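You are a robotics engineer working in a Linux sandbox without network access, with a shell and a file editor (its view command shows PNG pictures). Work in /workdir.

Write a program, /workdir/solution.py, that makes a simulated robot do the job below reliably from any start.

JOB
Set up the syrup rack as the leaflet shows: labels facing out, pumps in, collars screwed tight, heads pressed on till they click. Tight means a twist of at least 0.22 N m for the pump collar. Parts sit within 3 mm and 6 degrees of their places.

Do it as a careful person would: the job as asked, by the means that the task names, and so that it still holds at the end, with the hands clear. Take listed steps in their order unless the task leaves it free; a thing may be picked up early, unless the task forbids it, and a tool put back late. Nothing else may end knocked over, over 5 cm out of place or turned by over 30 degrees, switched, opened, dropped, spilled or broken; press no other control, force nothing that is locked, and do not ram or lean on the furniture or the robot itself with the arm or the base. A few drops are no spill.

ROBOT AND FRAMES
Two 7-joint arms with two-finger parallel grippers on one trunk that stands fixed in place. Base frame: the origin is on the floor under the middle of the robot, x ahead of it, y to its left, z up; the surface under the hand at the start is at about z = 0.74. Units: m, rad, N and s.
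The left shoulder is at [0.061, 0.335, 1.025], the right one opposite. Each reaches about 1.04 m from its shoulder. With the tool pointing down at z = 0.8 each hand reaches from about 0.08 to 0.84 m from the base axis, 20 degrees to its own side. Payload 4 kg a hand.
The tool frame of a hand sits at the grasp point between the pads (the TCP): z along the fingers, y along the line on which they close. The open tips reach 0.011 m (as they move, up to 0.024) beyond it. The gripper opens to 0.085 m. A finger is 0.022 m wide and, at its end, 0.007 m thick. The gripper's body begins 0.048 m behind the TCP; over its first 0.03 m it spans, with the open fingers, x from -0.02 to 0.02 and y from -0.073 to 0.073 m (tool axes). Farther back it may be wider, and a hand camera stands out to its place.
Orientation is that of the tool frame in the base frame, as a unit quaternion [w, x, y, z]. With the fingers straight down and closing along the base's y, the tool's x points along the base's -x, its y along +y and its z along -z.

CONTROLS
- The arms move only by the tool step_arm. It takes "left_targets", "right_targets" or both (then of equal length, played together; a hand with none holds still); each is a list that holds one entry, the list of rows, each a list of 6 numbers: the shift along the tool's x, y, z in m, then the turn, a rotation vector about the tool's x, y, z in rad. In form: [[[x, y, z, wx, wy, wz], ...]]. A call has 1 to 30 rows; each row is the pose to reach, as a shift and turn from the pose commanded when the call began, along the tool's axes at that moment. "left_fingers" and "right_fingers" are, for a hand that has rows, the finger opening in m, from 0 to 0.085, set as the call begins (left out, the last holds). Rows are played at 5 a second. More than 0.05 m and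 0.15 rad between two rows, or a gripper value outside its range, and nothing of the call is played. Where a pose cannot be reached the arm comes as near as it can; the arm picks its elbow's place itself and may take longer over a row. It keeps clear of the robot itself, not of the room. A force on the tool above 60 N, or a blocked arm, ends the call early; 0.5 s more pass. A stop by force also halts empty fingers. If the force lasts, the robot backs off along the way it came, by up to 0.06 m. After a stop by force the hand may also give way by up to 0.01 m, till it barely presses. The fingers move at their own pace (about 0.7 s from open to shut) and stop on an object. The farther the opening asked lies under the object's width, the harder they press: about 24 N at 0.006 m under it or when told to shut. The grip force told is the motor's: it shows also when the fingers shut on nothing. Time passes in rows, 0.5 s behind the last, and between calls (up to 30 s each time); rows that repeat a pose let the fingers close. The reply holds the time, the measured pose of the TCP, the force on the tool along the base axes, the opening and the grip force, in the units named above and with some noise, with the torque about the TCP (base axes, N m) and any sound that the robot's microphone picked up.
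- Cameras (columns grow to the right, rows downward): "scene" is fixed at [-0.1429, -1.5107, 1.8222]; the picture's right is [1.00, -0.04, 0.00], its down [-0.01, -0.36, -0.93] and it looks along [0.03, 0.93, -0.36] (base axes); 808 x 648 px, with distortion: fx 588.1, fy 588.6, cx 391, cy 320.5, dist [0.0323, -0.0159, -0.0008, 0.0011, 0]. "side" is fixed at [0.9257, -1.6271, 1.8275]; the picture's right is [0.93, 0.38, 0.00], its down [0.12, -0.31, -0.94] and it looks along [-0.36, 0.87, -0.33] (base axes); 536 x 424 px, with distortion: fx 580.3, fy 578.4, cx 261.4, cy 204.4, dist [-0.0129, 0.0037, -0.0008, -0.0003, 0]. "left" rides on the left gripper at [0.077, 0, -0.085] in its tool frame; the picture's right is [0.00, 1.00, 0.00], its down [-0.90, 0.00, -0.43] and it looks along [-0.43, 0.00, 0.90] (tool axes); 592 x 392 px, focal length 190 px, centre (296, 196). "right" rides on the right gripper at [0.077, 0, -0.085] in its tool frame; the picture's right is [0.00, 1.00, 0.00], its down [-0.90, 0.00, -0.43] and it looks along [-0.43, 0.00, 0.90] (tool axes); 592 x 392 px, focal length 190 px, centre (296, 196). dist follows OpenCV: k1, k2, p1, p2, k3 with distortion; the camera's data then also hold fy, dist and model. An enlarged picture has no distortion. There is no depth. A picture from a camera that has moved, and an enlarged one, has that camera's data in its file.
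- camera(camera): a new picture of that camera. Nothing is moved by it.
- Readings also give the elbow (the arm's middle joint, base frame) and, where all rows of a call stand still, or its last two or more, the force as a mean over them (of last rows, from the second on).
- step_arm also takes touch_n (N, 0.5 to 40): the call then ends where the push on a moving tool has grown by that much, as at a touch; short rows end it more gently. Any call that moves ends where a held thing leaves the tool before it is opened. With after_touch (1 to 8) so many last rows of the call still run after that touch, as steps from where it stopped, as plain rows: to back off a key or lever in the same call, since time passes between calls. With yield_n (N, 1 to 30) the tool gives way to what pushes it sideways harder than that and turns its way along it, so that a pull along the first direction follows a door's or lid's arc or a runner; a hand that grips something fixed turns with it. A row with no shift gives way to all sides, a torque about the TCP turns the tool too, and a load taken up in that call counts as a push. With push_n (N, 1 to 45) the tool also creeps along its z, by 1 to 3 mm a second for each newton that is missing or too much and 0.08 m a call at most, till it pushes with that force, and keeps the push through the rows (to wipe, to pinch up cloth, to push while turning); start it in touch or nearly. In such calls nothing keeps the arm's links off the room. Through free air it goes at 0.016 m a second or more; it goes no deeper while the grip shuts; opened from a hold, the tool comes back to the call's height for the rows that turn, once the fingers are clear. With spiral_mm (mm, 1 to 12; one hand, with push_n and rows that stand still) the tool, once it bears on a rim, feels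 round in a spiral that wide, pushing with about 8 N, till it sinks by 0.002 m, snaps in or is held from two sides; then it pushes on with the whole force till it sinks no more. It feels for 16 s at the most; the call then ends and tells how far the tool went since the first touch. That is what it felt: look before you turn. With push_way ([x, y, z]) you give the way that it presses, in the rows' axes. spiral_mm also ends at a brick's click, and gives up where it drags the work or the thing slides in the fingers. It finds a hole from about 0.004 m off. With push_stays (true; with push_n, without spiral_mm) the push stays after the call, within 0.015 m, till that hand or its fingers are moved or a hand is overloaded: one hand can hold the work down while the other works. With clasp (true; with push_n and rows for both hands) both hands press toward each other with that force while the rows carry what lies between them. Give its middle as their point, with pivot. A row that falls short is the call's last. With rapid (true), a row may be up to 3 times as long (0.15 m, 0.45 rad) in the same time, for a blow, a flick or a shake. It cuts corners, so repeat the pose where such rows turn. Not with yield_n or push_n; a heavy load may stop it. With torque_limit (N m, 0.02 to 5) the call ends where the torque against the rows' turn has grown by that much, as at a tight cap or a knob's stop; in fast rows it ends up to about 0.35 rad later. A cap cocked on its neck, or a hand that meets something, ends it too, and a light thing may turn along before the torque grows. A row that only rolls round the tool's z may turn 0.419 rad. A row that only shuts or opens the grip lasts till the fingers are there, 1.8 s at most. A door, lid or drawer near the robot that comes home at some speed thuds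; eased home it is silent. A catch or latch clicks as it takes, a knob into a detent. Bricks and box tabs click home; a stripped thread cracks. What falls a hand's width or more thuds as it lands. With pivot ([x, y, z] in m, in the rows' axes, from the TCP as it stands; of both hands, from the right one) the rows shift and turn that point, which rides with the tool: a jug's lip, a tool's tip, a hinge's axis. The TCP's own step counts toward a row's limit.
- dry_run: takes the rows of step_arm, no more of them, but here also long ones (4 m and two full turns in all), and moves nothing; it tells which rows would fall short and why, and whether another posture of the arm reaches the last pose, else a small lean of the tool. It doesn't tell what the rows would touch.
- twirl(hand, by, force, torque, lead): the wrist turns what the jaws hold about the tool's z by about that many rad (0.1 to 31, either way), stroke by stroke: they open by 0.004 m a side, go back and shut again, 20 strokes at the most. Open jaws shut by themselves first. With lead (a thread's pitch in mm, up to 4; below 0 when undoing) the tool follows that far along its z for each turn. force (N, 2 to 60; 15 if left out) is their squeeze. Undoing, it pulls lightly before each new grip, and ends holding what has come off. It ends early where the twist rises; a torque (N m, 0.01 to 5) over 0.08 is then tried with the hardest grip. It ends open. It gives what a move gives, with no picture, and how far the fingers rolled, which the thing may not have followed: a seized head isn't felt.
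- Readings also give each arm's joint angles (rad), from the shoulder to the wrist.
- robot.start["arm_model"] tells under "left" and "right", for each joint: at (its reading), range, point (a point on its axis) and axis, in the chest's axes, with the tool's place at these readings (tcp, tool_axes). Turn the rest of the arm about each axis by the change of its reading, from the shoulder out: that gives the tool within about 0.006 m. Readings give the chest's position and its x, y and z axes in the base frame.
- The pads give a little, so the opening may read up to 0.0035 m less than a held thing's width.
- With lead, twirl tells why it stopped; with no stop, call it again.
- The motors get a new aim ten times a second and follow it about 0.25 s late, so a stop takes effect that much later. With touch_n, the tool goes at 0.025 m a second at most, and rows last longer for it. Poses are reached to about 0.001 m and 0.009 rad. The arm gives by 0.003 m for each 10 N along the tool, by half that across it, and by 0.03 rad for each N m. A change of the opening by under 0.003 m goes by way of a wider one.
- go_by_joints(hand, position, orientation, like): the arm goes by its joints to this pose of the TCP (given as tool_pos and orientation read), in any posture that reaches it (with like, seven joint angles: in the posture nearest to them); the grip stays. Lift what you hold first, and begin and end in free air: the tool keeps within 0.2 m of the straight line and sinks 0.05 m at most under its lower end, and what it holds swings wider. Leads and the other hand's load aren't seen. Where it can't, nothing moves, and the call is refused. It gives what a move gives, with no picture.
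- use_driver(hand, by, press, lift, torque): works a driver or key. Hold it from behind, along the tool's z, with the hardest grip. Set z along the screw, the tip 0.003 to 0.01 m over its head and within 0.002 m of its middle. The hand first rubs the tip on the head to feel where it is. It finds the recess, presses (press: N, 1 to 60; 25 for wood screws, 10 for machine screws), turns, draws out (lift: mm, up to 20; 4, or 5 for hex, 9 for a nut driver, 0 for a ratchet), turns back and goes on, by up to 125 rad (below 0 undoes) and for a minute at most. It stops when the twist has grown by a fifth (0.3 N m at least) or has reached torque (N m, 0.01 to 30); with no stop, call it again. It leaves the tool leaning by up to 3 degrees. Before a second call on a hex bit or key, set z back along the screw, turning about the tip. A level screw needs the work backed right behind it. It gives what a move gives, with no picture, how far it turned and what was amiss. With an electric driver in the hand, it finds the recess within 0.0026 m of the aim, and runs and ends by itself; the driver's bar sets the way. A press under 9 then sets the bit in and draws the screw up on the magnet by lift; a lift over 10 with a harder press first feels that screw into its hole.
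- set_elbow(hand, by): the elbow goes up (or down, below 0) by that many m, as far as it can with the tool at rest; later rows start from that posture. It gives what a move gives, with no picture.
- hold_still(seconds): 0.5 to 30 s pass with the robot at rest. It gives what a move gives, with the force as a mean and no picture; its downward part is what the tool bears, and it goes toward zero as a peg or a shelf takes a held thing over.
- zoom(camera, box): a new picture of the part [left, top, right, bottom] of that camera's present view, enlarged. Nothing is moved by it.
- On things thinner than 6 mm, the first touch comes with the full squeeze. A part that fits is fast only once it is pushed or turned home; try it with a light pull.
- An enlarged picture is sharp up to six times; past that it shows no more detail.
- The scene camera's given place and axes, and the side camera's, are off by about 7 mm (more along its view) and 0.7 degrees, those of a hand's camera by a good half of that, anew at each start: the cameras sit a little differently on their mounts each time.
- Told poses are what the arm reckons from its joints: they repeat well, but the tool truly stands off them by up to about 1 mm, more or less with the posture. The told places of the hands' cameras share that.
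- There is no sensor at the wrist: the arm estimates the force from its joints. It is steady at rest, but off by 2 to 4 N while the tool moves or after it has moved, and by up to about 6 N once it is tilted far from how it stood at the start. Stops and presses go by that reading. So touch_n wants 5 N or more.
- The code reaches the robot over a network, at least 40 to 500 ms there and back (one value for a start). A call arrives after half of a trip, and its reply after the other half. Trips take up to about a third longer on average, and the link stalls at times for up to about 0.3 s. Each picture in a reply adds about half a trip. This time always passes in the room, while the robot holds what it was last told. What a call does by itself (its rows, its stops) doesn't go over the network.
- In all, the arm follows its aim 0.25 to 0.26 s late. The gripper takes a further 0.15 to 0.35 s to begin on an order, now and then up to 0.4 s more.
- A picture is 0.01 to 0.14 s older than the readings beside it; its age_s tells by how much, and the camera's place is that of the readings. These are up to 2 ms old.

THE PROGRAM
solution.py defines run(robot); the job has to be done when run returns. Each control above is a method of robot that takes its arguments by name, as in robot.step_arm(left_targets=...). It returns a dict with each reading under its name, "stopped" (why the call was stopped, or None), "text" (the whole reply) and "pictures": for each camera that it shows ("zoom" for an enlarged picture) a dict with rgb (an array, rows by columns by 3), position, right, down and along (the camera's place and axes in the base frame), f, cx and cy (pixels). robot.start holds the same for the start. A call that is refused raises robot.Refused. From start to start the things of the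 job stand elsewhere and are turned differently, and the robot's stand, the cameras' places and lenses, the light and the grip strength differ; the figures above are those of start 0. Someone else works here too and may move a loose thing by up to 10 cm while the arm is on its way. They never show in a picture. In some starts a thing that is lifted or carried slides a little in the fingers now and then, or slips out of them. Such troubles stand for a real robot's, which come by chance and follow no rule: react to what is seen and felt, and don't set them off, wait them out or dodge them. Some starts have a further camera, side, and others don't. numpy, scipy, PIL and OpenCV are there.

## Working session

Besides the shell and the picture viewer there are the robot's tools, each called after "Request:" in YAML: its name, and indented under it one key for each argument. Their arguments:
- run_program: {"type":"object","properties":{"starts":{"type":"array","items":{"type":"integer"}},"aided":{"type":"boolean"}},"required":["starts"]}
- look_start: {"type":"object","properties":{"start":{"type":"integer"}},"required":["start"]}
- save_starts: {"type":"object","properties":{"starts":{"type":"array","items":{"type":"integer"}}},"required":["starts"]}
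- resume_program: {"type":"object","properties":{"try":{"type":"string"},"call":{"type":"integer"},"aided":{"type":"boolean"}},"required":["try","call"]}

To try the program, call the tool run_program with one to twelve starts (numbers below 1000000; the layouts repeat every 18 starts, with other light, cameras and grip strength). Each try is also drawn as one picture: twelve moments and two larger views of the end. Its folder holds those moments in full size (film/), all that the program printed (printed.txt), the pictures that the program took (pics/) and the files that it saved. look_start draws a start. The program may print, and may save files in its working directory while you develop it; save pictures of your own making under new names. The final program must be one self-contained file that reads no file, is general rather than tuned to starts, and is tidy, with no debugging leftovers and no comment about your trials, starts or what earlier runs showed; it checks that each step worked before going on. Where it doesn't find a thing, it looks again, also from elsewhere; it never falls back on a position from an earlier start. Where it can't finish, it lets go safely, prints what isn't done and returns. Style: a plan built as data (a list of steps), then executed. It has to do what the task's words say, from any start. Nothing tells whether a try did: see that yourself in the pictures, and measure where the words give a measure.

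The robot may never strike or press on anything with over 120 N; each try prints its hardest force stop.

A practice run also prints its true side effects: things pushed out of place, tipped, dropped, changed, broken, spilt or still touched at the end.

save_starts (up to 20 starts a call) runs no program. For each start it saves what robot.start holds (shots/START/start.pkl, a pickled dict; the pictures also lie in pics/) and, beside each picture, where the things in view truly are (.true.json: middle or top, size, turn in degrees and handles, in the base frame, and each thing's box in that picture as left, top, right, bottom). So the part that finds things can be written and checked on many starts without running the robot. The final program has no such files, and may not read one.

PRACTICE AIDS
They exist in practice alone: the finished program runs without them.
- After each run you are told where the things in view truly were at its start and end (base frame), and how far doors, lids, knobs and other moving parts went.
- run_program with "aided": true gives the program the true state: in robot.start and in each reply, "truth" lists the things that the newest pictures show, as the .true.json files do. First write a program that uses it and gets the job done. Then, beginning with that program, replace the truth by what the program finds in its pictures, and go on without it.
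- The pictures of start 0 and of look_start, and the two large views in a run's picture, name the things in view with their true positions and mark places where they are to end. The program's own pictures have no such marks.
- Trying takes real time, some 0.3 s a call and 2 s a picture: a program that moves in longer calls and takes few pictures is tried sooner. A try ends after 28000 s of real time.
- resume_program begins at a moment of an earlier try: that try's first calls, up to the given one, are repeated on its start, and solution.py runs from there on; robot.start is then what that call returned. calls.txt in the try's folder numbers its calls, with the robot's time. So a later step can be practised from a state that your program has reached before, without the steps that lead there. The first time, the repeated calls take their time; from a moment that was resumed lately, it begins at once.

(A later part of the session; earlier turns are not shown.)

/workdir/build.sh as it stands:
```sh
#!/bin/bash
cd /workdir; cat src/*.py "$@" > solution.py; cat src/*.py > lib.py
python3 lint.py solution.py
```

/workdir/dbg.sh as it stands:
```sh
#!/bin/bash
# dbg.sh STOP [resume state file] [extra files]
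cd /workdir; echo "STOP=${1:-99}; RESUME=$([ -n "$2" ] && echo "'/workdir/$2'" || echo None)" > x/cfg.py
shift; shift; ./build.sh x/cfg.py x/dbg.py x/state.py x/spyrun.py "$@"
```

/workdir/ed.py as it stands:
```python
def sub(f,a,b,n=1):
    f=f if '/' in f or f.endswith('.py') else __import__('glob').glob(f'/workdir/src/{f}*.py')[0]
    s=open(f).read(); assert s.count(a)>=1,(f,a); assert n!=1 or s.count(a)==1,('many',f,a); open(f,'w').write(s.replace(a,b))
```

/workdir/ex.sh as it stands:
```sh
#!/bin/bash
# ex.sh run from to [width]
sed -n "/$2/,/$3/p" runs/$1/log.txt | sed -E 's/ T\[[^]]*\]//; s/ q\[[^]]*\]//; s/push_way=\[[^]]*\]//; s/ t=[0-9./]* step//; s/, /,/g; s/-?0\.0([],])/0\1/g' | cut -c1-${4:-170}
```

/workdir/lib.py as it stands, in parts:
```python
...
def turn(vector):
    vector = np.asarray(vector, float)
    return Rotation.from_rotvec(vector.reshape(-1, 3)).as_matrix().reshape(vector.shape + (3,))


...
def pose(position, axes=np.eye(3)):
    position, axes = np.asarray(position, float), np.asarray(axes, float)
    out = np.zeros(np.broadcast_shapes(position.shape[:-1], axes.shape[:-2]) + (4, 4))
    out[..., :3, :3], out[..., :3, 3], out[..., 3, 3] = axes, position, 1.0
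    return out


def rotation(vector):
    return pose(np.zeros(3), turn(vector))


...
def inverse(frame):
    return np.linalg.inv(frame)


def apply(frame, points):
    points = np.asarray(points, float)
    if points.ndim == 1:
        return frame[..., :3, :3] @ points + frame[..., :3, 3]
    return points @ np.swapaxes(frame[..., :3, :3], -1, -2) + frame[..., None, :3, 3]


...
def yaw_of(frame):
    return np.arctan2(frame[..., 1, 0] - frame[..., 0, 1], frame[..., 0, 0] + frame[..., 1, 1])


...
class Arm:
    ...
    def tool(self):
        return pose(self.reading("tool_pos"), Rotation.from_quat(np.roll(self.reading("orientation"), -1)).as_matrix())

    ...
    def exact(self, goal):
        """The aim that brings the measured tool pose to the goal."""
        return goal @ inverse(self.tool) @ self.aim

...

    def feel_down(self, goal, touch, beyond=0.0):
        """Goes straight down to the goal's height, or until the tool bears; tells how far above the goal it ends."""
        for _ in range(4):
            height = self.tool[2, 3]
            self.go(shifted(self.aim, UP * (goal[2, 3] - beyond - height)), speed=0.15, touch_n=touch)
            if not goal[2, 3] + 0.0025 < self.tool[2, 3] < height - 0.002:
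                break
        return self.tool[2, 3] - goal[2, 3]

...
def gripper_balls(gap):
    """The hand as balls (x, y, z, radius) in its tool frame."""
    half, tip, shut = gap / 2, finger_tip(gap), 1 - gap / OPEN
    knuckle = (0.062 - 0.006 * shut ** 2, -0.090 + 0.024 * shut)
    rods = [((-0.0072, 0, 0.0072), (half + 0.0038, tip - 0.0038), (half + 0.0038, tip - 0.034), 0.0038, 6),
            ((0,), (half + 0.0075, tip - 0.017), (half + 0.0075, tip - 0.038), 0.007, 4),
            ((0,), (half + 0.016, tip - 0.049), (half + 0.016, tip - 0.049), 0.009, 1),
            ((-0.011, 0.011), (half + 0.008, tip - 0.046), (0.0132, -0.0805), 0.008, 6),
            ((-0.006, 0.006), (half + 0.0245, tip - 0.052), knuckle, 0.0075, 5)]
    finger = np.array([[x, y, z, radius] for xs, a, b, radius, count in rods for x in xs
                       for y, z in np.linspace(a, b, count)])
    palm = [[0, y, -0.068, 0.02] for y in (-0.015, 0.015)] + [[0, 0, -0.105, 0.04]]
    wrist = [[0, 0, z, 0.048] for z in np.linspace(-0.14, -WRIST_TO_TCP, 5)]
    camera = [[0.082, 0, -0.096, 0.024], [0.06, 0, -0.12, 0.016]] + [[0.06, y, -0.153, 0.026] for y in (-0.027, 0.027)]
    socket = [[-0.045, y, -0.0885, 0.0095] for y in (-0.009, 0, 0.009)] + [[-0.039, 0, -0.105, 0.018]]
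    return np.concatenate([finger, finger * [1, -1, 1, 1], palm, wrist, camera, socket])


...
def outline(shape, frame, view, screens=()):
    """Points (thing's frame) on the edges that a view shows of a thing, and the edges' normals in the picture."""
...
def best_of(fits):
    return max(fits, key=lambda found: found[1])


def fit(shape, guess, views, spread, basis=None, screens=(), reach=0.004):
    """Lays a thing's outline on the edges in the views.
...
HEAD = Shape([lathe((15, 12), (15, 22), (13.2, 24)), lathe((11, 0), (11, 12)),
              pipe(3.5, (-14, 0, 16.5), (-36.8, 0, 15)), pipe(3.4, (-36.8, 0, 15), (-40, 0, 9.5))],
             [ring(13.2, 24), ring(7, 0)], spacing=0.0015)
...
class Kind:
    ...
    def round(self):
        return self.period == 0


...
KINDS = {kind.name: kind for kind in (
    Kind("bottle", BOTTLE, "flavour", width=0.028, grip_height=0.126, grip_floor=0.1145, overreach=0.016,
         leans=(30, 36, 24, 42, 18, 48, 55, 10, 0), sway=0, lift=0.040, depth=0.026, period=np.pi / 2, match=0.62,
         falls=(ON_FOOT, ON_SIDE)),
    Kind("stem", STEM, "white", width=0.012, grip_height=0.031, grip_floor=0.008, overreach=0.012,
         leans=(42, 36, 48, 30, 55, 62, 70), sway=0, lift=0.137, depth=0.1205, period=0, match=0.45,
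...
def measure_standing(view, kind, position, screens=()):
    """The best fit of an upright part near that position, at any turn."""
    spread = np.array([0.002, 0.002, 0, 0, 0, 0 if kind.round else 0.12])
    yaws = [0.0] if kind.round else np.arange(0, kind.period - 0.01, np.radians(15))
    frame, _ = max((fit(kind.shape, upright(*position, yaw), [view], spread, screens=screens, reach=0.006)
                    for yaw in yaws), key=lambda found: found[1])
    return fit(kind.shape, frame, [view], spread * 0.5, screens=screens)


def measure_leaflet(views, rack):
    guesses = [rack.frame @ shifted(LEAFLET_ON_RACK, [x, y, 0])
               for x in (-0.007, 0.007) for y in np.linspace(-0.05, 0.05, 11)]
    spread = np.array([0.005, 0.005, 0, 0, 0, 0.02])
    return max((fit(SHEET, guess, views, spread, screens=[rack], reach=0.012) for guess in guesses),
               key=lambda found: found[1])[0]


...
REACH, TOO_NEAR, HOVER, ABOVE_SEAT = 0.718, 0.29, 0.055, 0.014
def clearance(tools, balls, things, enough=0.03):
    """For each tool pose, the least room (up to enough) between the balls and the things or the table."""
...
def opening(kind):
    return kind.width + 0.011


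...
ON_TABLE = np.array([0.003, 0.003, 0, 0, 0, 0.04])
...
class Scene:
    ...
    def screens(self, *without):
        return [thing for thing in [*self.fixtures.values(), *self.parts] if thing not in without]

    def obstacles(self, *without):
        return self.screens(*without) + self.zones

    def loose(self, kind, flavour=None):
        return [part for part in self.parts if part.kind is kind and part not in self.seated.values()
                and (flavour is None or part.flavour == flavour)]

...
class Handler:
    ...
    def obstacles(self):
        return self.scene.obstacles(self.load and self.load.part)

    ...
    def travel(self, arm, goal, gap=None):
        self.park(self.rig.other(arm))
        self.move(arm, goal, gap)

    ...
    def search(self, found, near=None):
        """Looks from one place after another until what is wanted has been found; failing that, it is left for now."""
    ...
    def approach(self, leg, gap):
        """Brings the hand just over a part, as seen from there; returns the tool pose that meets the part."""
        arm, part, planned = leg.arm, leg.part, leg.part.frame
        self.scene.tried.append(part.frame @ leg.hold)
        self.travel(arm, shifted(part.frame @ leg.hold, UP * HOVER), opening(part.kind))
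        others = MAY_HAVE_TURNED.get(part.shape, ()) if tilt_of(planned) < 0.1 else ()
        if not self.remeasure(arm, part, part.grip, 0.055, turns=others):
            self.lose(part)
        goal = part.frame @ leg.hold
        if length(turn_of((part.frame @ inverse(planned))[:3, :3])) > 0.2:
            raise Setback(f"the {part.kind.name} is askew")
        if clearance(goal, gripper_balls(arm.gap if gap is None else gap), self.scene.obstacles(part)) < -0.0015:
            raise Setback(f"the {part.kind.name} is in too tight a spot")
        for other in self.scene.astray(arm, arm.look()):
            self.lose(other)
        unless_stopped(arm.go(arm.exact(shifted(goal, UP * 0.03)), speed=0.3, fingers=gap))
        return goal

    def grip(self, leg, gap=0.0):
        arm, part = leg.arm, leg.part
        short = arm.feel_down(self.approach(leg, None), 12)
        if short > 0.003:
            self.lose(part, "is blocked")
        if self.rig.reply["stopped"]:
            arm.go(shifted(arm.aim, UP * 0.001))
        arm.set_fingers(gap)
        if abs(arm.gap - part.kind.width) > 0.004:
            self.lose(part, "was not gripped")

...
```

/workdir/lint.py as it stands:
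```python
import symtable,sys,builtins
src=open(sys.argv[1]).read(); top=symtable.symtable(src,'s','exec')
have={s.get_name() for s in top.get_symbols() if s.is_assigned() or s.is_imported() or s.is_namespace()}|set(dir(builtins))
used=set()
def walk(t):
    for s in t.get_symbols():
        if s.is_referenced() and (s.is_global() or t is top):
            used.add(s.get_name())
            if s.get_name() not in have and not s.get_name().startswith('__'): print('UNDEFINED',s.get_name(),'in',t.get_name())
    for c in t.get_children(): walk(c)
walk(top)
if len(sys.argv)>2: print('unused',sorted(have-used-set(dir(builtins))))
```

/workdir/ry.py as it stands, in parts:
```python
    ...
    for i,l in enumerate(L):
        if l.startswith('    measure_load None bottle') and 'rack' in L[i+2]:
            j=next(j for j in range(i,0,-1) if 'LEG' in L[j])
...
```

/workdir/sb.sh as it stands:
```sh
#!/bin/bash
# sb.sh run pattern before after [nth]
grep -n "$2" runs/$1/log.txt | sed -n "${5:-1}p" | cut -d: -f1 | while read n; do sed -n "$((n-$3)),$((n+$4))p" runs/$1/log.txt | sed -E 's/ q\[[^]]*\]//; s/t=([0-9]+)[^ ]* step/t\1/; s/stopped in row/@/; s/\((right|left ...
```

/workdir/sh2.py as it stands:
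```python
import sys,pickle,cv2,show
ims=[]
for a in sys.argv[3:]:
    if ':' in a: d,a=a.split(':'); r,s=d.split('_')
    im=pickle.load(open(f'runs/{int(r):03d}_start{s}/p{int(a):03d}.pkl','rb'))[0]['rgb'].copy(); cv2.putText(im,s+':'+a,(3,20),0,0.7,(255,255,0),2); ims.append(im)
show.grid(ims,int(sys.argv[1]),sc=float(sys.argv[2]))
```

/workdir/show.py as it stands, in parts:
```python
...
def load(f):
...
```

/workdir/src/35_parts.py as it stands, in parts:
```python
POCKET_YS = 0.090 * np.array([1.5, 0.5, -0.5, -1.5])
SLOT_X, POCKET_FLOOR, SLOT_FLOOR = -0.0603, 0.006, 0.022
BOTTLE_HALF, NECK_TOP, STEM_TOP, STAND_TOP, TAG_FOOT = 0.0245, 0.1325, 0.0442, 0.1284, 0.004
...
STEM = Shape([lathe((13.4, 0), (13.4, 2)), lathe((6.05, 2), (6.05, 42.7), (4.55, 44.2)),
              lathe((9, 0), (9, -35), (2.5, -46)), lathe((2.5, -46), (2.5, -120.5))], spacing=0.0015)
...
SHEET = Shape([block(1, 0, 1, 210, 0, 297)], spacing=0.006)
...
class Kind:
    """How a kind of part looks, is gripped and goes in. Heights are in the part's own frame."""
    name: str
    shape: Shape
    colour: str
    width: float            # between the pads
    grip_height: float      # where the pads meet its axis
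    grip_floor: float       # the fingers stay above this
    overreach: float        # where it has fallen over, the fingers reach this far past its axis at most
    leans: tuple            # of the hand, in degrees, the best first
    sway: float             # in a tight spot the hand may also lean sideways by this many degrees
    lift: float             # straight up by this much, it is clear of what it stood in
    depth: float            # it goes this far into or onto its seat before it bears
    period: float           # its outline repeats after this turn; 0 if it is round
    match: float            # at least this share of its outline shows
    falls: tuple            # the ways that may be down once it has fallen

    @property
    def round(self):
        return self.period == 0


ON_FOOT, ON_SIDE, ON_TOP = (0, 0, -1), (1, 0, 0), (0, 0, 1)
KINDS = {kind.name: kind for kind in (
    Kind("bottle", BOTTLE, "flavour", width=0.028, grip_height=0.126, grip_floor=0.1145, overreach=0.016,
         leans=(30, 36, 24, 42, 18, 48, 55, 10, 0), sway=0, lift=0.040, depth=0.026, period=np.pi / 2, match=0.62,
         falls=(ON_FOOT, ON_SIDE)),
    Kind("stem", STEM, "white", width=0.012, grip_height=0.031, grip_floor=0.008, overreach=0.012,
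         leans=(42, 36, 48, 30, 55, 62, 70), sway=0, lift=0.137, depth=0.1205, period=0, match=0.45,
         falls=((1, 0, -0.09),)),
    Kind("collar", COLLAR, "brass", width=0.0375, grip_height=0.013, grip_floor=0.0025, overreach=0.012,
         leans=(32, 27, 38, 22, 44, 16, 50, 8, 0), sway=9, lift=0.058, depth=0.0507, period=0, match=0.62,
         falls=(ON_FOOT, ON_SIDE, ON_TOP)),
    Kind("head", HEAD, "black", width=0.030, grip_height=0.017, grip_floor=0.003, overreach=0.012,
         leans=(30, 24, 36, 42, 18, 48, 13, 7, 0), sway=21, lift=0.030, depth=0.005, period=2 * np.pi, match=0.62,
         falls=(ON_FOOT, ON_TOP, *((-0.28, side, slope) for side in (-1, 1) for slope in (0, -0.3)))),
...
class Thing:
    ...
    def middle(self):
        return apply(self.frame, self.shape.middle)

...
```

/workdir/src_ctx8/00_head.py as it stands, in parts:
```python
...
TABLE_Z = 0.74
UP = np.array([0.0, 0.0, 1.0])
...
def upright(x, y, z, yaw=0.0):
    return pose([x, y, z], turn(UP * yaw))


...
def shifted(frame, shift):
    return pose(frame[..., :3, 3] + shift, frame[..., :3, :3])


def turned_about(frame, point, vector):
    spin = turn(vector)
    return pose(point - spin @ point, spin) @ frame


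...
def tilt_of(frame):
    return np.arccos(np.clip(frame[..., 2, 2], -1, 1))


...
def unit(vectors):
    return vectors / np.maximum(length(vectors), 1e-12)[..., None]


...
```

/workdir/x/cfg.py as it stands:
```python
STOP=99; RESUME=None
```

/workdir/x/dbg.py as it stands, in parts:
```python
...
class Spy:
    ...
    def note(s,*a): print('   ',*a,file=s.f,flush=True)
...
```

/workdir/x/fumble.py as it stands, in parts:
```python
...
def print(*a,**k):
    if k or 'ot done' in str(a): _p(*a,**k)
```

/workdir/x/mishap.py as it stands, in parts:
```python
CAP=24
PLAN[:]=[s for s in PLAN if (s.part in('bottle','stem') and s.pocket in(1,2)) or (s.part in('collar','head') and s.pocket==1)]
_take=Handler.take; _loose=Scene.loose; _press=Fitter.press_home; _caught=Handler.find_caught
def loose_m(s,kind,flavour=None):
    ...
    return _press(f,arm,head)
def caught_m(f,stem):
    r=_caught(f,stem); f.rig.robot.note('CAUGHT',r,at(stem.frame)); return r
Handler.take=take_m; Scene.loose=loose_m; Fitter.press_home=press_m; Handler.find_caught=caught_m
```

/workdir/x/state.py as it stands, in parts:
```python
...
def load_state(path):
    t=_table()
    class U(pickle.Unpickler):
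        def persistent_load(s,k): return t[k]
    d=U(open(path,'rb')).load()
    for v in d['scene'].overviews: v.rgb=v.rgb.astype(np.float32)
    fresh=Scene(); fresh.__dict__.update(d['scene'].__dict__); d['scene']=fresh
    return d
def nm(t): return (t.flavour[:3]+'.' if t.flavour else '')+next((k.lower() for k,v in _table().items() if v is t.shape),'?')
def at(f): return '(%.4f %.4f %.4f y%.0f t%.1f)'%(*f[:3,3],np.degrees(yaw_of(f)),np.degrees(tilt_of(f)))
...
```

```bash
cd /workdir && cat > t.py <<'EOF'
from ed import sub
s=open('src/35_parts.py').read(); a=s.index('    @property\n    def way_out'); b=s.index('    @property\n    def posture')
sub('35',s[a:b],'''    @property
    def caught(self):
        """Whether this is a stem that leans over in its hole."""
        return self.shape is STEM and 0.05 < tilt_of(self.frame) < 1.1 and self.middle[2] > TABLE_Z + 0.1

    @property
    def up(self):
        """The side from which the fingers come."""
        return self.frame[:3, 2] if self.caught else UP

    @property
    def way_out(self):
        """The poses that the part goes through before it is lifted."""
        righting = unit(np.cross(self.up, UP)) * tilt_of(self.frame)
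        return np.array([shifted(turned_about(self.frame, self.middle, share * righting), UP * 0.012 * share)
                         for share in np.linspace(0, 1, 4 if self.caught else 1)])

''')
sub('10','''    def feel_down(self, goal, touch, beyond=0.0):''','''    def feel_down(self, goal, touch, beyond=0.0, up=UP):''')
sub('10','''shifted(self.aim, UP * (goal[2, 3] - beyond - height))''','''shifted(self.aim, up / up[2] * (goal[2, 3] - beyond - height))''')
sub('70','''self.travel(arm, shifted(part.frame @ leg.hold, UP * HOVER), opening(part.kind))''','''self.travel(arm, shifted(part.frame @ leg.hold, part.up * HOVER), opening(part.kind))''')
sub('70','''arm.exact(shifted(goal, UP * 0.03))''','''arm.exact(shifted(goal, part.up * 0.03))''')
sub('70','''arm.feel_down(self.approach(leg, None), 12)''','''arm.feel_down(self.approach(leg, None), 12, up=part.up)''')
sub('40','''    frame, _ = max((fit(kind.shape, upright(*position, yaw), [view], spread, screens=screens, reach=0.006)
                    for yaw in yaws), key=lambda found: found[1])''','''    frame, _ = best_of(fit(kind.shape, upright(*position, yaw), [view], spread, screens=screens, reach=0.006)
                       for yaw in yaws)''')
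sub('40','''    return max((fit(SHEET, guess, views, spread, screens=[rack], reach=0.012) for guess in guesses),
               key=lambda found: found[1])[0]''','''    return best_of(fit(SHEET, guess, views, spread, screens=[rack], reach=0.012) for guess in guesses)[0]''')
EOF
python3 t.py; ./build.sh; grep -n "def unit" -A3 src/00_head.py
(timeout 560 python3 cg3.py 0 15 > /tmp/a0 2>&1 & timeout 560 python3 cg3.py 15 30 > /tmp/a1 2>&1; wait); cat /tmp/a0 /tmp/a1 | grep -E "BAD|ROOM|SET|NOTK|Err"; cat /tmp/a0 /tmp/a1 | wc -l
for r in 109 110 112 115 135; do grep -E "measure_load None tag" runs/024_start$r/log.txt | sed "s/measure_load None/$r/" | cut -c1-150; done
```

```text
88:def unit(vectors):
89-    return vectors / np.maximum(length(vectors), 1e-12)[..., None]
90-
91-
30
    109 tag 0.91 [1.0, -1.1, -1.4, -0.0, -0.9, 0.0]
    109 tag 0.93 [0.9, 1.5, -1.9, -0.0, -0.8, 0.0]
    109 tag 0.95 [1.2, 0.1, -0.2, -0.0, -0.2, 0.0]
    109 tag 0.94 [1.2, -0.1, -0.5, -0.0, -0.3, 0.0]
    109 tag 0.94 [0.8, 0.1, -0.4, -0.0, -0.3, -0.0]
    109 tag 0.94 [1.2, 0.0, -0.6, -0.0, -0.9, -0.0]
    109 tag 0.92 [1.2, -0.2, -0.2, -0.0, -0.6, -0.0]
    110 tag 0.93 [0.8, 0.5, -0.4, 0.0, -0.4, 0.0]
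    110 tag 0.92 [0.9, 0.4, -0.7, 0.0, -0.5, -0.0]
    110 tag 0.92 [1.0, 0.3, -0.6, -0.0, -0.4, 0.0]
    110 tag 0.94 [1.1, -0.1, -0.4, 0.0, -0.4, -0.0]
    110 tag 0.91 [0.2, -0.0, -0.1, -0.0, 0.9, 0.0]
    110 tag 0.98 [1.4, 0.2, -1.5, 0.0, -0.9, -0.0]
    110 tag 0.93 [-0.0, 0.1, -0.4, -0.0, -0.6, -0.0]
    110 tag 0.93 [1.1, 0.3, -0.3, -0.0, -0.5, -0.0]
    112 tag 0.99 [1.1, -0.1, -0.7, 0.0, -0.4, 0.0]
    112 tag 1.00 [1.1, -0.1, -0.6, -0.0, -0.4, 0.0]
    112 tag 0.95 [1.0, -0.1, -0.3, 0.0, -0.5, -0.0]
    112 tag 0.95 [0.8, -0.4, -1.2, 0.0, -0.8, -0.0]
    112 tag 0.92 [1.2, 0.2, -0.4, -0.0, -0.5, -0.0]
    112 tag 0.91 [1.2, 0.2, -0.8, -0.0, -0.5, 0.0]
    112 tag 0.90 [1.2, -0.1, 0.2, -0.0, 0.5, 0.0]
    112 tag 0.90 [1.2, -0.3, -0.2, 0.0, -0.6, 0.0]
    115 tag 0.90 [1.3, -0.2, -0.1, 0.0, -0.6, -0.0]
    115 tag 0.93 [1.4, -0.1, 0.0, 0.0, -0.4, -0.0]
    115 tag 0.89 [1.2, 0.1, -0.3, 0.0, -0.2, -0.0]
    115 tag 0.95 [1.1, 0.0, 0.7, 0.0, 0.4, 0.0]
    115 tag 0.96 [1.2, -0.0, -0.6, -0.0, -0.7, -0.0]
    115 tag 0.98 [1.6, -0.2, 0.1, 0.0, -0.5, -0.0]
    135 tag 0.91 [1.3, 0.0, -0.5, 0.0, -0.5, 0.0]
    135 tag 0.94 [1.5, 0.2, -0.6, 0.0, -0.6, -0.0]
    135 tag 0.94 [1.5, 0.2, -0.8, 0.0, -0.7, -0.0]
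    135 tag 0.93 [0.6, -0.1, -0.1, 0.0, -0.5, 0.0]
    135 tag 0.93 [0.7, -0.0, -0.7, -0.0, -0.6, -0.0]
    135 tag 0.92 [1.6, -0.0, 0.0, -0.0, 0.3, 0.0]
    135 tag 0.94 [1.6, -0.1, -0.5, 0.0, -0.7, -0.0]
```

```bash
cd /workdir; ./ex.sh 024_start112 "STEP 17 " "STEP 18 " 150 | sed 's/head pan.*\]//' ; for r in runs/024_*; do echo -n "$(sed -n '/STEP 16 /,$p' $r/log.txt | grep -c 'measure_load') "; done
```

```text
    STEP 17 tag of the banana syrup call 619
    LEG ban.tag r cost 2.2 lean 48 take 0 put 0 
620 R=4 Rfingers=0.055 | [0.5238,0.1454,0.8388] F[-0.7,-0.6,-1.6] g0.0549/0.1
621 zoom right 3.2
    remeasure True tag 0.57 [0.5,0.1,0,0,0,1.0] tag 0.56 [0,0,0,0,0,0] tag 0.81 [-5.2,2.2,0,0,0,0.1]
622 camera right 1.0
623 R=2 | [0.5243,0.1479,0.8149] F[0.3,-0.6,-1.8] g0.0549/0.0
624 touch_n=12 R=5 | [0.5241,0.1481,0.7851] F[0.6,-2.0,-0.4] g0.0549/0.0
625 R=1 Rfingers=0.0 | [0.5239,0.148,0.7853] F[0.3,-1.8,-0.5] g0.0439/38.6
626 zoom right 2.8
    remeasure True tag 1.00 [-0.1,-0.5,0,0,0,0]
627 R=3 | [0.5237,0.1479,0.8157] F[-1.1,-2.1,-1.6] g0.0439/38.6
628 R=6 | [0.6565,0.046,0.8272] F[-1.2,-2.7,-3.3] g0.0439/37.8
629 zoom right 2.8
    measure_load None tag 0.95 [1.0,-0.1,-0.3,0,-0.5,0]
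630 zoom right 1.4
    remeasure True rack 0.86 [-0.1,0.7,0,0,0,0]
631 R=3 | [0.6874,0.0469,0.8251] F[1.2,-2.2,-0.8] g0.0439/39.0
632 touch_n=8 R=4 | [0.687,0.0461,0.8161] F[-0.4,-3.1,1.4] g0.0439/38.9 stopped in row 3 (right hand): TOUCH
633 touch_n=8 R=3 | [0.6866,0.0463,0.8163] F[-0.7,-3.5,1.6] g0.0439/38.4 stopped in row 3 (right hand): TOUCH
634 R=1 | [0.6877,0.0471,0.8261] F[-0.2,-1.9,-3.9] g0.0439/38.6
635 R=3 | [0.6403,0.0473,0.827] F[-0.6,-2.0,-2.1] g0.0439/38.2
636 zoom right 2.8
    measure_load None tag 0.95 [0.8,-0.4,-1.2,0,-0.8,0]
637 zoom right 1.4
    remeasure True rack 0.93 [0.3,0,0,0,0,0]
638 R=4 | [0.6882,0.0466,0.8254] F[-1.4,-1.6,-3.2] g0.0439/38.1
639 touch_n=8 R=4 | [0.688,0.0464,0.8161] F[-1.4,-2.4,-1.5] g0.0439/39.1 stopped in row 3 (right hand): TOUCH
640 touch_n=8 R=3 | [0.688,0.0465,0.8162] F[-0.9,-2.8,-0.1] g0.0439/38.4 stopped in row 2 (right hand): TOUCH
641 R=1 | [0.688,0.0466,0.8272] F[-1.2,-2.0,-2.9] g0.0439/38.8
642 R=2 | [0.6853,0.0474,0.8252] F[-0.2,-1.2,-2.1] g0.0439/38.0
643 R=2 | [0.6857,0.0463,0.8254] F[-0.7,-0.7,-1.5] g0.0439/38.9
644 touch_n=8 R=4 | [0.6868,0.0459,0.8155] F[-0.6,-2.8,0.1] g0.0439/38.4 stopped in row 4 (right hand): TOUCH
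645 touch_n=8 R=3 | [0.6867,0.0459,0.8061] F[-0.3,-3.4,0.9] g0.0439/39.2 stopped in row 3 (right hand): TOUCH
646 touch_n=8 R=2 | [0.6867,0.0459,0.8061] F[0.2,-3.1,0.4] g0.0439/38.4 stopped in row 2 (right hand): TOUCH
647 R=1 Rfingers=0.055 | [0.6863,0.0466,0.8057] F[-0.3,-1.5,-0.2] g0.0549/0.0
648 R=3 | [0.6857,0.0465,0.8616] F[0.3,-2.3,-2.6] g0.0549/0.0
649 R=3 | [0.6364,0.0463,0.8608] F[1.5,-0.9,-1.5] g0.0549/0.1
650 zoom right 4.0
    remeasure True tag 0.95 [-1.6,0,0,0,0,-0.3]
    STEP 18 tag of the cherry syrup call 650
6 7 8 7 8 6 6 6 5 8 7 7 
```

```bash
cd /workdir && cat > tg.py <<'EOF'
import re,glob,sys,numpy as np
for d in sorted(glob.glob(sys.argv[1])):
    s=open(d+'/log.txt').read(); o=[]
    for part in re.split(r'STEP \d+ ',s)[1:]:
        if not part.startswith(sys.argv[2]): continue
        part=part[part.rfind('LEG '):]
        if 'measure_load' not in part: continue
        part=part[part.index('measure_load'):]
        L=part.split('\n'); tries=[]; prev=None; last=None
        for l in L:
            m=re.search(r'\| \[([-\d.]+),([-\d.]+),([-\d.]+)\]',l)
            if not m: continue
            p=np.array(m.groups(),float)
            if 'fingers=' in l or 'push_n' in l: break
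            if 'touch_n' in l and 'touch_n' not in prev[0]: tries.append(prev[1])
            if 'touch_n' in l: last=p
            prev=(l,p)
        if not tries: continue
        ml=re.search(r'\[([-\d.]+), ([-\d.]+)',L[0]); cf=re.findall(r'remeasure True %s \S+ \[([-\d.]+), ([-\d.]+)'%sys.argv[2],part)
        o.append('n%d e%+.1f,%+.1f h%s c%s |'%(len(tries),*((last-tries[0])[:2]*1e3),ml[1],cf[-1][0] if cf else '-'))
    print(d[-3:],*o)
EOF
python3 tg.py 'runs/024_*' tag; python3 tg.py 'runs/021_*' tag | head -6
```

```text
108 n3 e-0.7,+0.5 h-0.0 c-1.2 | n1 e-0.4,+0.7 h0.4 c-1.0 | n1 e+0.0,+0.3 h0.4 c-0.8 | n2 e-0.7,-0.2 h-0.0 c-0.9 |
109 n2 e-0.2,+0.6 h1.0 c-0.6 | n3 e-1.5,+0.5 h1.2 c-1.0 | n2 e-0.4,+1.0 h0.8 c-1.2 | n1 e+0.2,+0.4 h1.2 c-0.6 |
110 n2 e+0.2,+0.3 h0.8 c-0.6 | n1 e+0.0,+1.1 h1.4 c-1.8 | n1 e-0.2,-0.1 h-0.0 c-1.1 | n1 e-0.9,+1.0 h1.1 c-1.0 |
111 n1 e-0.4,+0.6 h0.9 c-0.8 | n3 e-1.7,-0.1 h0.7 c-1.0 | n2 e-0.5,-0.6 h0.0 c-0.4 | n3 e-1.5,-0.1 h-0.1 c-1.4 |
112 n3 e-1.5,-0.1 h1.1 c-1.3 | n3 e-0.7,-1.0 h1.0 c-1.6 | n3 e-2.5,+1.0 h1.2 c-1.6 | n2 e-0.9,-0.2 h1.2 c-1.0 |
113 n2 e+0.3,+0.7 h-0.2 c-0.6 | n1 e-0.2,+0.0 h-0.3 c-0.4 | n2 e+0.4,-0.5 h0.4 c-0.9 | n1 e+0.3,+0.4 h-0.3 c-0.7 |
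114 n1 e-1.2,+0.2 h0.9 c-0.4 | n1 e+0.2,+0.2 h0.0 c-0.9 | n2 e-0.7,+0.6 h-0.0 c-0.7 | n3 e-1.6,+0.3 h0.1 c-1.3 |
115 n1 e-0.5,+0.7 h1.3 c-0.3 | n3 e-0.6,+0.3 h1.4 c-1.0 | n3 e-1.1,-0.5 h1.1 c-1.3 | n1 e-0.2,+0.0 h1.6 c-0.6 |
116 n1 e-0.2,-0.5 h0.3 c-0.8 | n1 e-0.5,-0.4 h0.3 c-0.8 | n2 e-0.5,-0.3 h0.5 c-0.7 | n1 e-0.4,-0.1 h0.5 c-0.5 |
129 n1 e-0.2,+0.4 h-0.2 c-0.8 | n2 e-1.0,-0.9 h-0.2 c-0.6 | n7 e+0.4,+0.3 h-0.4 c-1.4 | n2 e-0.2,-1.0 h-0.5 c-0.8 |
135 n1 e-0.4,+0.6 h1.3 c-1.0 | n3 e-1.0,+0.6 h1.5 c-1.2 | n2 e-0.6,+0.5 h0.6 c-0.7 | n3 e-1.1,-0.8 h1.6 c-1.4 |
153 n5 e-0.7,+1.7 h0.6 c-0.3 | n3 e-0.8,-2.0 h0.2 c-1.2 | n1 e-0.1,-0.6 h-0.1 c-1.1 | n3 e-2.0,+0.1 h0.2 c-1.5 |
t60 n3 e-1.3,-0.7 h-0.2 c-0.8 | n2 e-1.1,-0.1 h0.8 c-0.7 | n1 e-0.8,+0.6 h1.4 c-0.8 | n2 e-0.4,-0.2 h0.9 c-0.8 |
t61 n1 e-0.4,+0.0 h0.9 c-0.5 | n1 e-0.6,+0.6 h-1.2 c-1.2 | n1 e+0.1,-0.6 h0.6 c-0.8 | n2 e+0.0,-0.3 h0.8 c-0.9 |
t62 n3 e-1.1,+0.9 h0.4 c-1.6 | n3 e-2.1,-0.3 h1.0 c-1.1 | n5 e-0.2,+2.1 h0.4 c-0.8 | n1 e-0.5,-0.2 h0.8 c-0.7 |
t63 n2 e-0.6,-0.8 h1.1 c-0.7 | n2 e-0.7,+0.4 h0.7 c-0.7 | n1 e-0.4,-0.2 h0.6 c-1.0 | n1 e-0.6,-0.1 h0.9 c-0.7 |
t64 n3 e-1.1,-0.3 h0.5 c-1.3 | n1 e+0.4,+0.1 h-0.0 c-0.9 | n1 e-0.3,+0.7 h1.2 c-0.8 | n1 e-0.7,-0.7 h-0.3 c-0.7 |
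t65 n1 e+0.0,+0.6 h1.2 c-0.6 | n1 e-1.0,+0.6 h1.2 c-0.3 | n1 e-0.3,-0.3 h1.3 c-0.6 | n3 e-0.8,-0.1 h1.2 c-1.5 |
```

```bash
cd /workdir && sed -i 's/SLOT_X, POCKET_FLOOR, SLOT_FLOOR = -0.0603,/SLOT_X, POCKET_FLOOR, SLOT_FLOOR = -0.0613,/' src/35_parts.py && grep -n SLOT_X src/*.py | cut -c1-110; for r in 111 153; do ./sb.sh 024_start$r "head is blocked" 9 1 | sed 's/head pan.*\]//' | cut -c1-170; done
```

```text
src/35_parts.py:4:SLOT_X, POCKET_FLOOR, SLOT_FLOOR = -0.0613, 0.006, 0.022
src/80_job.py:32:    *(Step("tag", i, "rack", (SLOT_X, y, SLOT_FLOOR), FLAVOURS[i]) for i, y in enumerate(POCK
    LEG head r cost 8.1 lean 18 take 156 put -10 
601 t972 L=16 | [0.3583,0.5679,1.0974] F[1.0,0.2,-0.8] T[-0.16,-0.15,0.14] g0.0412/0.0
602 t977 R=24 Rfingers=0.041 | [0.5572,-0.2815,0.8227] F[-1.3,-0.2,0.3] T[-0.1,-0.39,-0.21] g0.0408/0.0
603 zoom right 3.3
    remeasure True head 0.96 [-1.0,-3.2,0,0,0,4.9] head 0.95 [0,0,0,0,0,0.1]
604 camera right 1.0
605 t979 R=3 | [0.5555,-0.2844,0.7996] F[-0.1,1.0,1.9] T[-0.25,-0.19,-0.14] g0.0408/0.1
606 t981 touch_n=12 R=5 | [0.5551,-0.2847,0.7822] F[-2.7,0,4.0] T[-0.23,-0.52,-0.27] g0.0408/0.1 @ 5  TOUCH
607 t982 touch_n=12 R=2 | [0.5557,-0.284,0.7826] F[-5.7,-1.1,4.8] T[0.03,-0.94,-0.5] g0.0408/0.0 @ 2  TOUCH
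    SETBACK the head is blocked
608 t983 R=1 | [0.5549,-0.2837,0.7826] F[-7.1,-0.9,5.2] T[-0.06,-1.09,-0.49] g0.0408/0.0

    LEG head l cost 10.9 lean 24 take -2 put -60 sway -0 STAGE(0.6642 -0.0567 0.7400 y148 t0.0)(0.6200 0.0900 0.7400 y90 t0.0)
583 t998 L=18 Lfingers=0.041 | [0.6581,-0.0581,0.8266] F[0.2,0.6,0.4] T[0.01,0.02,0.04] g0.0411/0.0
584 zoom left 3.3
    remeasure True head 0.90 [-0.1,-0.2,0,0,0,-0.2]
585 camera left 1.0
586 t1000 L=2 | [0.6591,-0.0566,0.7991] F[0.2,-0.3,1.7] T[0.06,0.16,0.09] g0.0411/0.1
587 t1002 touch_n=12 L=5 | [0.6601,-0.0601,0.7781] F[-1.2,-1.5,10.4] T[-0.28,0.09,0.1] g0.042/2.1
588 t1003 touch_n=12 L=2 | [0.6606,-0.0647,0.7759] F[-1.6,-4.4,16.7] T[-0.36,0.05,0.1] g0.0432/6.3
589 t1005 touch_n=12 L=1 | [0.661,-0.0655,0.7748] F[-3.8,-2.0,22.8] T[-0.43,0.08,-0.02] g0.0444/15.2
    SETBACK the head is blocked
590 t1007 L=1 Lfingers=0.0524 | [0.6607,-0.0643,0.777] F[-0.8,-0.3,0] T[-0.05,-0.09,0.1] g0.0529/0.0
```

```bash
cd /workdir && cat > t.py <<'EOF'
import pickle,show
from lib import *
exec(open('x/state.py').read().split('_run=run')[0])
np.set_printoptions(precision=4,suppress=True)
for d,st,n,p in (('runs/024_start111',15,603,[0.5551,-0.2847,0.7822]),('runs/024_start153',15,584,[0.6591,-0.0566,0.781])):
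    sc=load_state(f'{d}/s{st}.pkl')['scene']; v=show.load(f'{d}/p{n}.pkl'); T=pose(p,v.tool[:3,:3]); B=gripper_balls(.041)
    for t in sc.obstacles():
        c=np.array([clearance(T,b[None],[t],.05) if apply(T,b[:3])[2]-b[3]>.752 else 1 for b in B])
        if c.min()<.012: print(d[-3:],nm(t),at(t.frame),c.min().round(4),B[c.argmin()])
EOF
python3 t.py; python3 sh2.py 2 0.9 24_111:603 604 24_153:584 585; grep -A3 "head is blocked" runs/024_start1{11,53}/log.txt >/dev/null; for r in 111 153; do sed -n '/head is blocked/,/STEP 16/p' runs/024_start$r/log.txt | grep -E "LEG|ADD"; done
```

```text
111 stand (0.6943 -0.2455 0.7400 y-0 t0.0) 0.0073 [-0.039  0.    -0.105  0.018]
111 head (0.5529 -0.2792 0.7400 y166 t0.0) 0.0013 [0.     0.0243 0.0188 0.0038]
111 neighbours (0.6943 -0.2455 0.7400 y-0 t0.0) 0.0093 [-0.045  -0.009  -0.0885  0.0095]
153 rack (0.7573 0.0002 0.7400 y0 t0.0) 0.0028 [ 0.0072 -0.0243  0.0188  0.0038]
153 head (0.7576 -0.0455 0.9127 y0 t0.0) 0.0043 [ 0.082  0.    -0.096  0.024]
153 head (0.6642 -0.0567 0.7400 y148 t0.0) 0.0055 [ 0.     -0.0243  0.0188  0.0038]
    ADD head(0.5515 -0.2824 0.7400 y171 t0.0)
    LEG head r cost 8.0 lean 18 take -149 put 40 
    ADD head(0.6629 -0.0551 0.7400 y92 t0.0)
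    LEG head r cost 17.4 lean 47 take 59 put 59 sway -10 DRAG(0.6629 -0.0551 0.7400 y92 t0.0)(0.6361 0.0096 0.7400 y92 t0.0)
    LEG head r cost 1.5 lean 30 take 61 put -30 
```

View /workdir/v/a.png

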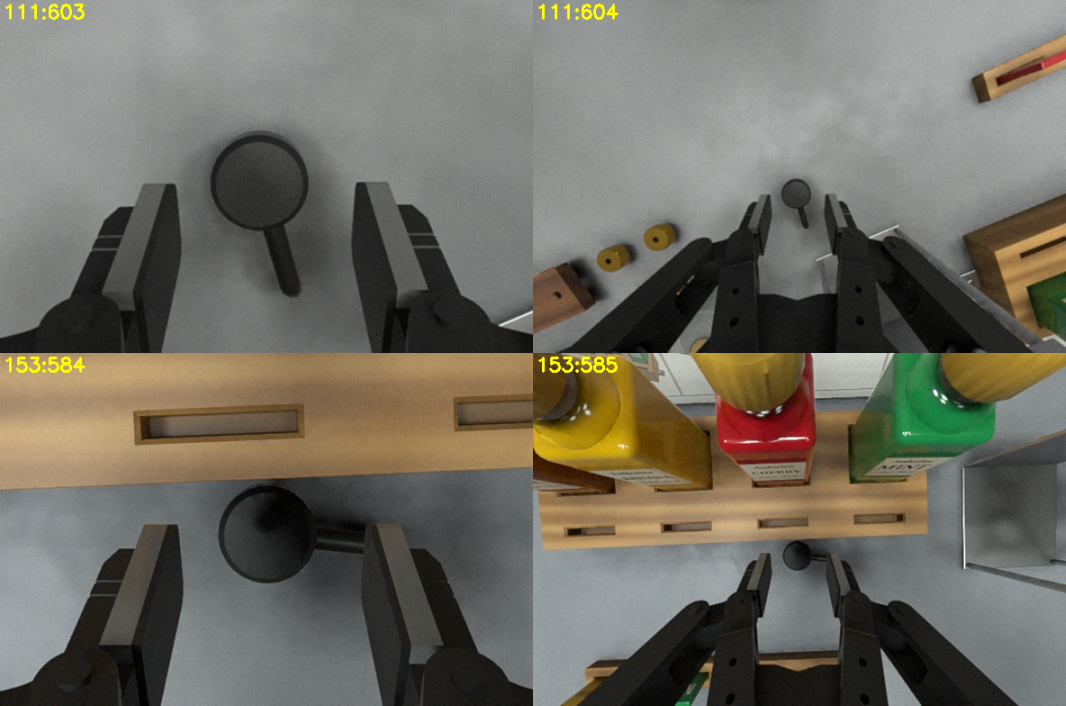

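```bash
cd /workdir && cat > t.py <<'EOF'
import pickle,show
from lib import *
exec(open('x/state.py').read().split('_run=run')[0])
np.set_printoptions(precision=4,suppress=True)
sc=load_state('runs/024_start111/s15.pkl')['scene']; v=show.load('runs/024_start111/p603.pkl'); T=pose([0.5551,-0.2847,0.7822],v.tool[:3,:3])
print(apply(inverse(T)@sc.fixtures['stand'].frame,[[-.057,y,.1284] for y in(-.051,-.03,-.01,.01)]))
sc=load_state('runs/024_start153/s15.pkl')['scene']; v=show.load('runs/024_start153/p584.pkl'); h=sc.loose(KINDS['head'])[0]
o=[]
for a in range(0,360,12):
    f,m=fit(HEAD,h.frame@rotation(UP*np.radians(a)),[v],ON_TABLE,pose(h.grip),sc.screens(h),.008)
    f,m=fit(HEAD,f,[v],ON_TABLE*.8,pose(h.grip),sc.screens(h),.006)
    o.append('%d:%.2f/%d'%(np.degrees(yaw_of(f)),m,len(outline(HEAD,f,v,sc.screens(h))[0])))
print(*o)
EOF
python3 t.py; grep -E "LEG head|SETBACK|ADD head" runs/024_start153/log.txt | cut -c1-150 | head -12; grep -o "head([^)]*)" runs/024_start153/log.txt | head -4
```

```text
[[-0.0495  0.023  -0.1064]
 [-0.0413  0.0421 -0.1038]
 [-0.0334  0.0604 -0.1014]
 [-0.0256  0.0786 -0.099 ]]
147:0.90/122 158:0.90/122 171:0.90/121 -176:0.91/122 -163:0.87/122 -152:0.89/121 -139:0.85/123 -127:0.81/126 -118:0.74/134 -99:0.68/159 -91:0.81/142 -82:0.80/137 -68:0.77/139 -56:0.77/145 -44:0.65/164 -33:0.63/169 -18:0.63/172 -6:0.64/172 7:0.66/172 20:0.66/170 32:0.67/170 38:0.68/172 55:0.76/147 69:0.85/144 79:0.93/142 87:0.87/143 87:0.88/144 110:0.75/152 121:0.79/129 136:0.84/124
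    SETBACK the collar was not gripped
    LEG head l cost 1.8 lean 30 take -67 put 30 
    LEG head l cost 1.7 lean 30 take -87 put 20 
    LEG head r cost 1.9 lean 30 take 100 put 0 
    LEG head l cost 10.9 lean 24 take -2 put -60 sway -0 STAGE(0.6642 -0.0567 0.7400 y148 t0.0)(0.6200 0.0900 0.7400 y90 t0.0)
    SETBACK the head is blocked
    ADD head(0.6629 -0.0551 0.7400 y92 t0.0)
    LEG head r cost 17.4 lean 47 take 59 put 59 sway -10 DRAG(0.6629 -0.0551 0.7400 y92 t0.0)(0.6361 0.0096 0.7400 y92 t0.0)
    LEG head r cost 1.5 lean 30 take 61 put -30 
head(0.5809 -0.2769 0.7400 y-97 t0.0)
head(0.6235 -0.0018 0.7400 y-107 t0.0)
head(0.5983 -0.0733 0.7400 y100 t0.0)
head(0.6642 -0.0567 0.7400 y148 t0.0)
```

```bash
cd /workdir && cat > t.py <<'EOF'
from ed import sub
sub('40','''    frame, _ = best_of(fit(kind.shape, upright(*position, yaw), [view], spread, screens=screens, reach=0.006)
                       for yaw in yaws)''','''    guesses = np.array([upright(*position, yaw) for yaw in yaws])
    room = clearance(guesses, np.c_[kind.shape.filling, np.zeros(len(kind.shape.filling))], screens, 0.0)
    frame, _ = best_of(fit(kind.shape, guess, [view], spread, screens=screens, reach=0.006)
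                       for guess in guesses[room > room.max() - 0.006])''')
sub('40','"""The best fit of an upright part near that position, at any turn."""','"""The best fit of an upright part near that position, at any turn that there is room for."""')
sub('30','''    socket = [[-0.045, y, -0.0885, 0.0095] for y in (-0.009, 0, 0.009)] + [[-0.039, 0, -0.105, 0.018]]
''','''    socket = [[-0.045, y, -0.0885, 0.0095] for y in (-0.009, 0, 0.009)]
    socket += [[-0.039, 0, -0.105, 0.018], [-0.036, 0.015, -0.105, 0.016]]
''')
EOF
cat fk.sh; ./fk.sh > /tmp/fk_before 2>&1; python3 t.py; ./build.sh; ./fk.sh > /tmp/fk_after 2>&1; cut -c1-260 /tmp/fk_before; echo; diff <(sed 's/ [0-9]*s\b//g' /tmp/fk_before|sort) <(sed 's/ [0-9]*s\b//g' /tmp/fk_after|sort) | grep '^>' | cut -c1-400
```

```text
#!/bin/bash
python3 fake.py st/0[0-7].pkl > o1.txt 2>&1 & python3 fake.py st/0[89].pkl st/1*.pkl > o2.txt 2>&1; wait; cat o1.txt o2.txt | grep -v "^   J[lr]\|bottle . cost 1" | sed -E 's/([0-9]\.[0-9]{3})[0-9]/\1/g; s/ 0.740 / /g; s/ t0.0//g' | cut -c1-130
== st/00.pkl t=870 calls=410 cpu=6
   car.bottle l cost 6.4 lean 30 take 54 put -30 sway -0 STAGE(0.712 0.583 y-176)(0.780 0.510 y100) 
== st/01.pkl t=899 calls=420 cpu=7
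   head r cost 13.1 lean 4 take 45 put 81 sway 17 STAGE(0.836 -0.300 y-116)(0.620 -0.010 y-80) 
== st/02.pkl t=895 calls=411 cpu=6
   che.bottle l cost 6.4 lean 24 take 24 put -70 sway 0 STAGE(0.829 0.314 y-176)(0.400 0.030 y90) 
== st/03.pkl t=917 calls=427 cpu=9
   head r cost 13.2 lean 24 take -3 put 19 sway 21 STAGE(0.810 -0.206 y-12)(0.620 -0.070 y10) 
   che.bottle l cost 6.7 lean 24 take -44 put 50 sway -0 STAGE(0.717 0.459 y-144)(0.800 0.410 y-50) 
== st/04.pkl t=928 calls=421 cpu=9
   head r cost 8.0 lean 24 take -15 put 80 sway -0 STAGE(0.572 -0.313 y-175)(0.500 -0.170 y-80) 
== st/05.pkl t=853 calls=396 cpu=6
== st/06.pkl t=947 calls=431 cpu=16
   min.bottle l cost 6.8 lean 30 take 30 put -70 sway -0 STAGE(0.818 0.519 y-160)(0.440 0.130 y100) 
   head l cost 6.8 lean 24 take -14 put -80 sway -0 STAGE(0.566 -0.031 y146)(0.500 -0.030 y80) 
   head r cost 8.5 lean 24 take -8 put 100 sway 0 STAGE(0.865 -0.137 y142)(0.440 -0.010 y-110) 
== st/07.pkl t=889 calls=415 cpu=7
   min.bottle l cost 6.8 lean 30 take -60 put 20 sway -0 STAGE(0.656 0.250 y-130)(0.620 0.230 y-50) 
== st/08.pkl t=895 calls=404 cpu=5
   NOTKEPT (0.708 -0.197 0.895 y-100 t153.0) [-3.  -0.9 -2.7  1.  -0.9  1.3  1.8] 
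   NOTKEPT (0.708 -0.197 0.894 y-100 t153.0) [-3.  -0.9 -2.7  1.  -0.8  1.3  1.8] 
   NOTKEPT (0.706 -0.273 0.892 y110 t136.0) [ 0.5  1.   0.2  1.1  0.6  1.2 -1.9] 
   NOTKEPT (0.701 -0.277 0.892 y154 t136.0) [ 0.5  0.7  0.2  1.8  1.2  0.4 -1.9] 
   NOTKEPT (0.701 -0.283 0.892 y-165 t136.0) [-0.3  0.7 -0.5  1.9  2.7  0.1 -2.3] 
   NOTKEPT (0.701 -0.279 0.892 y163 t136.0) [ 0.8  0.8  0.8  1.8  1.7 -0.1 -2.4] 
   NOTKEPT (0.701 -0.278 0.947 y154 t136.0) [ 1.   0.9  1.3  1.7  2.1 -0.5 -3. ] 
   NOTKEPT (0.651 -0.278 1.080 y154 t136.0) [ 1.2  0.8  1.6  1.7  2.3 -0.8 -3.1] 
== st/09.pkl t=972 calls=434 cpu=15
   collar r cost 24.1 lean 6 take 13 put 13 sway 34 DRAG(0.782 -0.253 y-0)(0.765 -0.212 y-0) 
   ROOM-8.0 x6
   collar r cost 12.4 lean 27 take -70 put -20 sway 0 STAGE(0.765 -0.212 y-0)(0.620 -0.170 y50) 
   head l cost 19.4 lean 33 take -83 put -83 sway 10 DRAG(0.663 -0.055 y80)(0.621 -0.038 y80) 
== st/10.pkl t=877 calls=398 cpu=6
== st/11.pkl t=857 calls=398 cpu=6
== st/12.pkl t=927 calls=421 cpu=9
   min.bottle l cost 6.9 lean 24 take 40 put -80 sway -0 STAGE(0.715 0.464 y-150)(0.400 0.010 y90) 
   head r cost 7.1 lean 24 take -13 put 70 sway 0 STAGE(0.828 -0.251 y-173)(0.560 -0.110 y-90) 
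== st/13.pkl t=892 calls=409 cpu=6
   NOTKEPT (0.589 0.237 1.080 y-69 t144.0) [ 0.6  1.   0.9  0.5 -0.1  2.1 -1.9] 
== st/14.pkl t=888 calls=407 cpu=10
== st/15.pkl t=894 calls=408 cpu=8
   head r cost 7.6 lean 18 take 43 put 90 sway -0 STAGE(0.788 -0.213 y-147)(0.400 0.070 y-100) 
== st/16.pkl t=873 calls=404 cpu=5
== st/17.pkl t=890 calls=410 cpu=6
   che.bottle l cost 6.6 lean 24 take 43 put -60 sway 0 STAGE(0.805 0.382 y-167)(0.400 0.070 y90) 

>    head l cost 7.1 lean 30 take -24 put -90 sway -0 STAGE(0.551 -0.283 y166)(0.460 -0.150 y100) 
> == st/01.pkl t=899 calls=420 cpu=6
> == st/03.pkl t=937 calls=437 cpu=10
> == st/04.pkl t=923 calls=420 cpu=9
> == st/05.pkl t=853 calls=396 cpu=5
> == st/06.pkl t=947 calls=431 cpu=14
> == st/07.pkl t=885 calls=414 cpu=7
> == st/13.pkl t=892 calls=409 cpu=5
> == st/14.pkl t=888 calls=407 cpu=9
> == st/16.pkl t=873 calls=404 cpu=6
> == st/17.pkl t=890 calls=410 cpu=7
```

```bash
cd /workdir && python3 - <<'EOF'
s=open('x/mishap.py').read()
s=s.replace("CAP=24","CAP=15").replace(" or (s.part in('collar','head') and s.pocket==1)","").replace("Handler.find_caught","Handler.look_into_stand")
s=s.replace("""def caught_m(f,stem):
    r=_caught(f,stem); f.rig.robot.note('CAUGHT',r,at(stem.frame)); return r""","""def caught_m(f):
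    old=list(f.scene.parts); _caught(f)
    for p in f.scene.parts:
        if p not in old: p.was=1""")
open('x/mishap.py','w').write(s)
EOF
./dbg.sh 99 "" x/mishap.py
```

```text
(no output)
```

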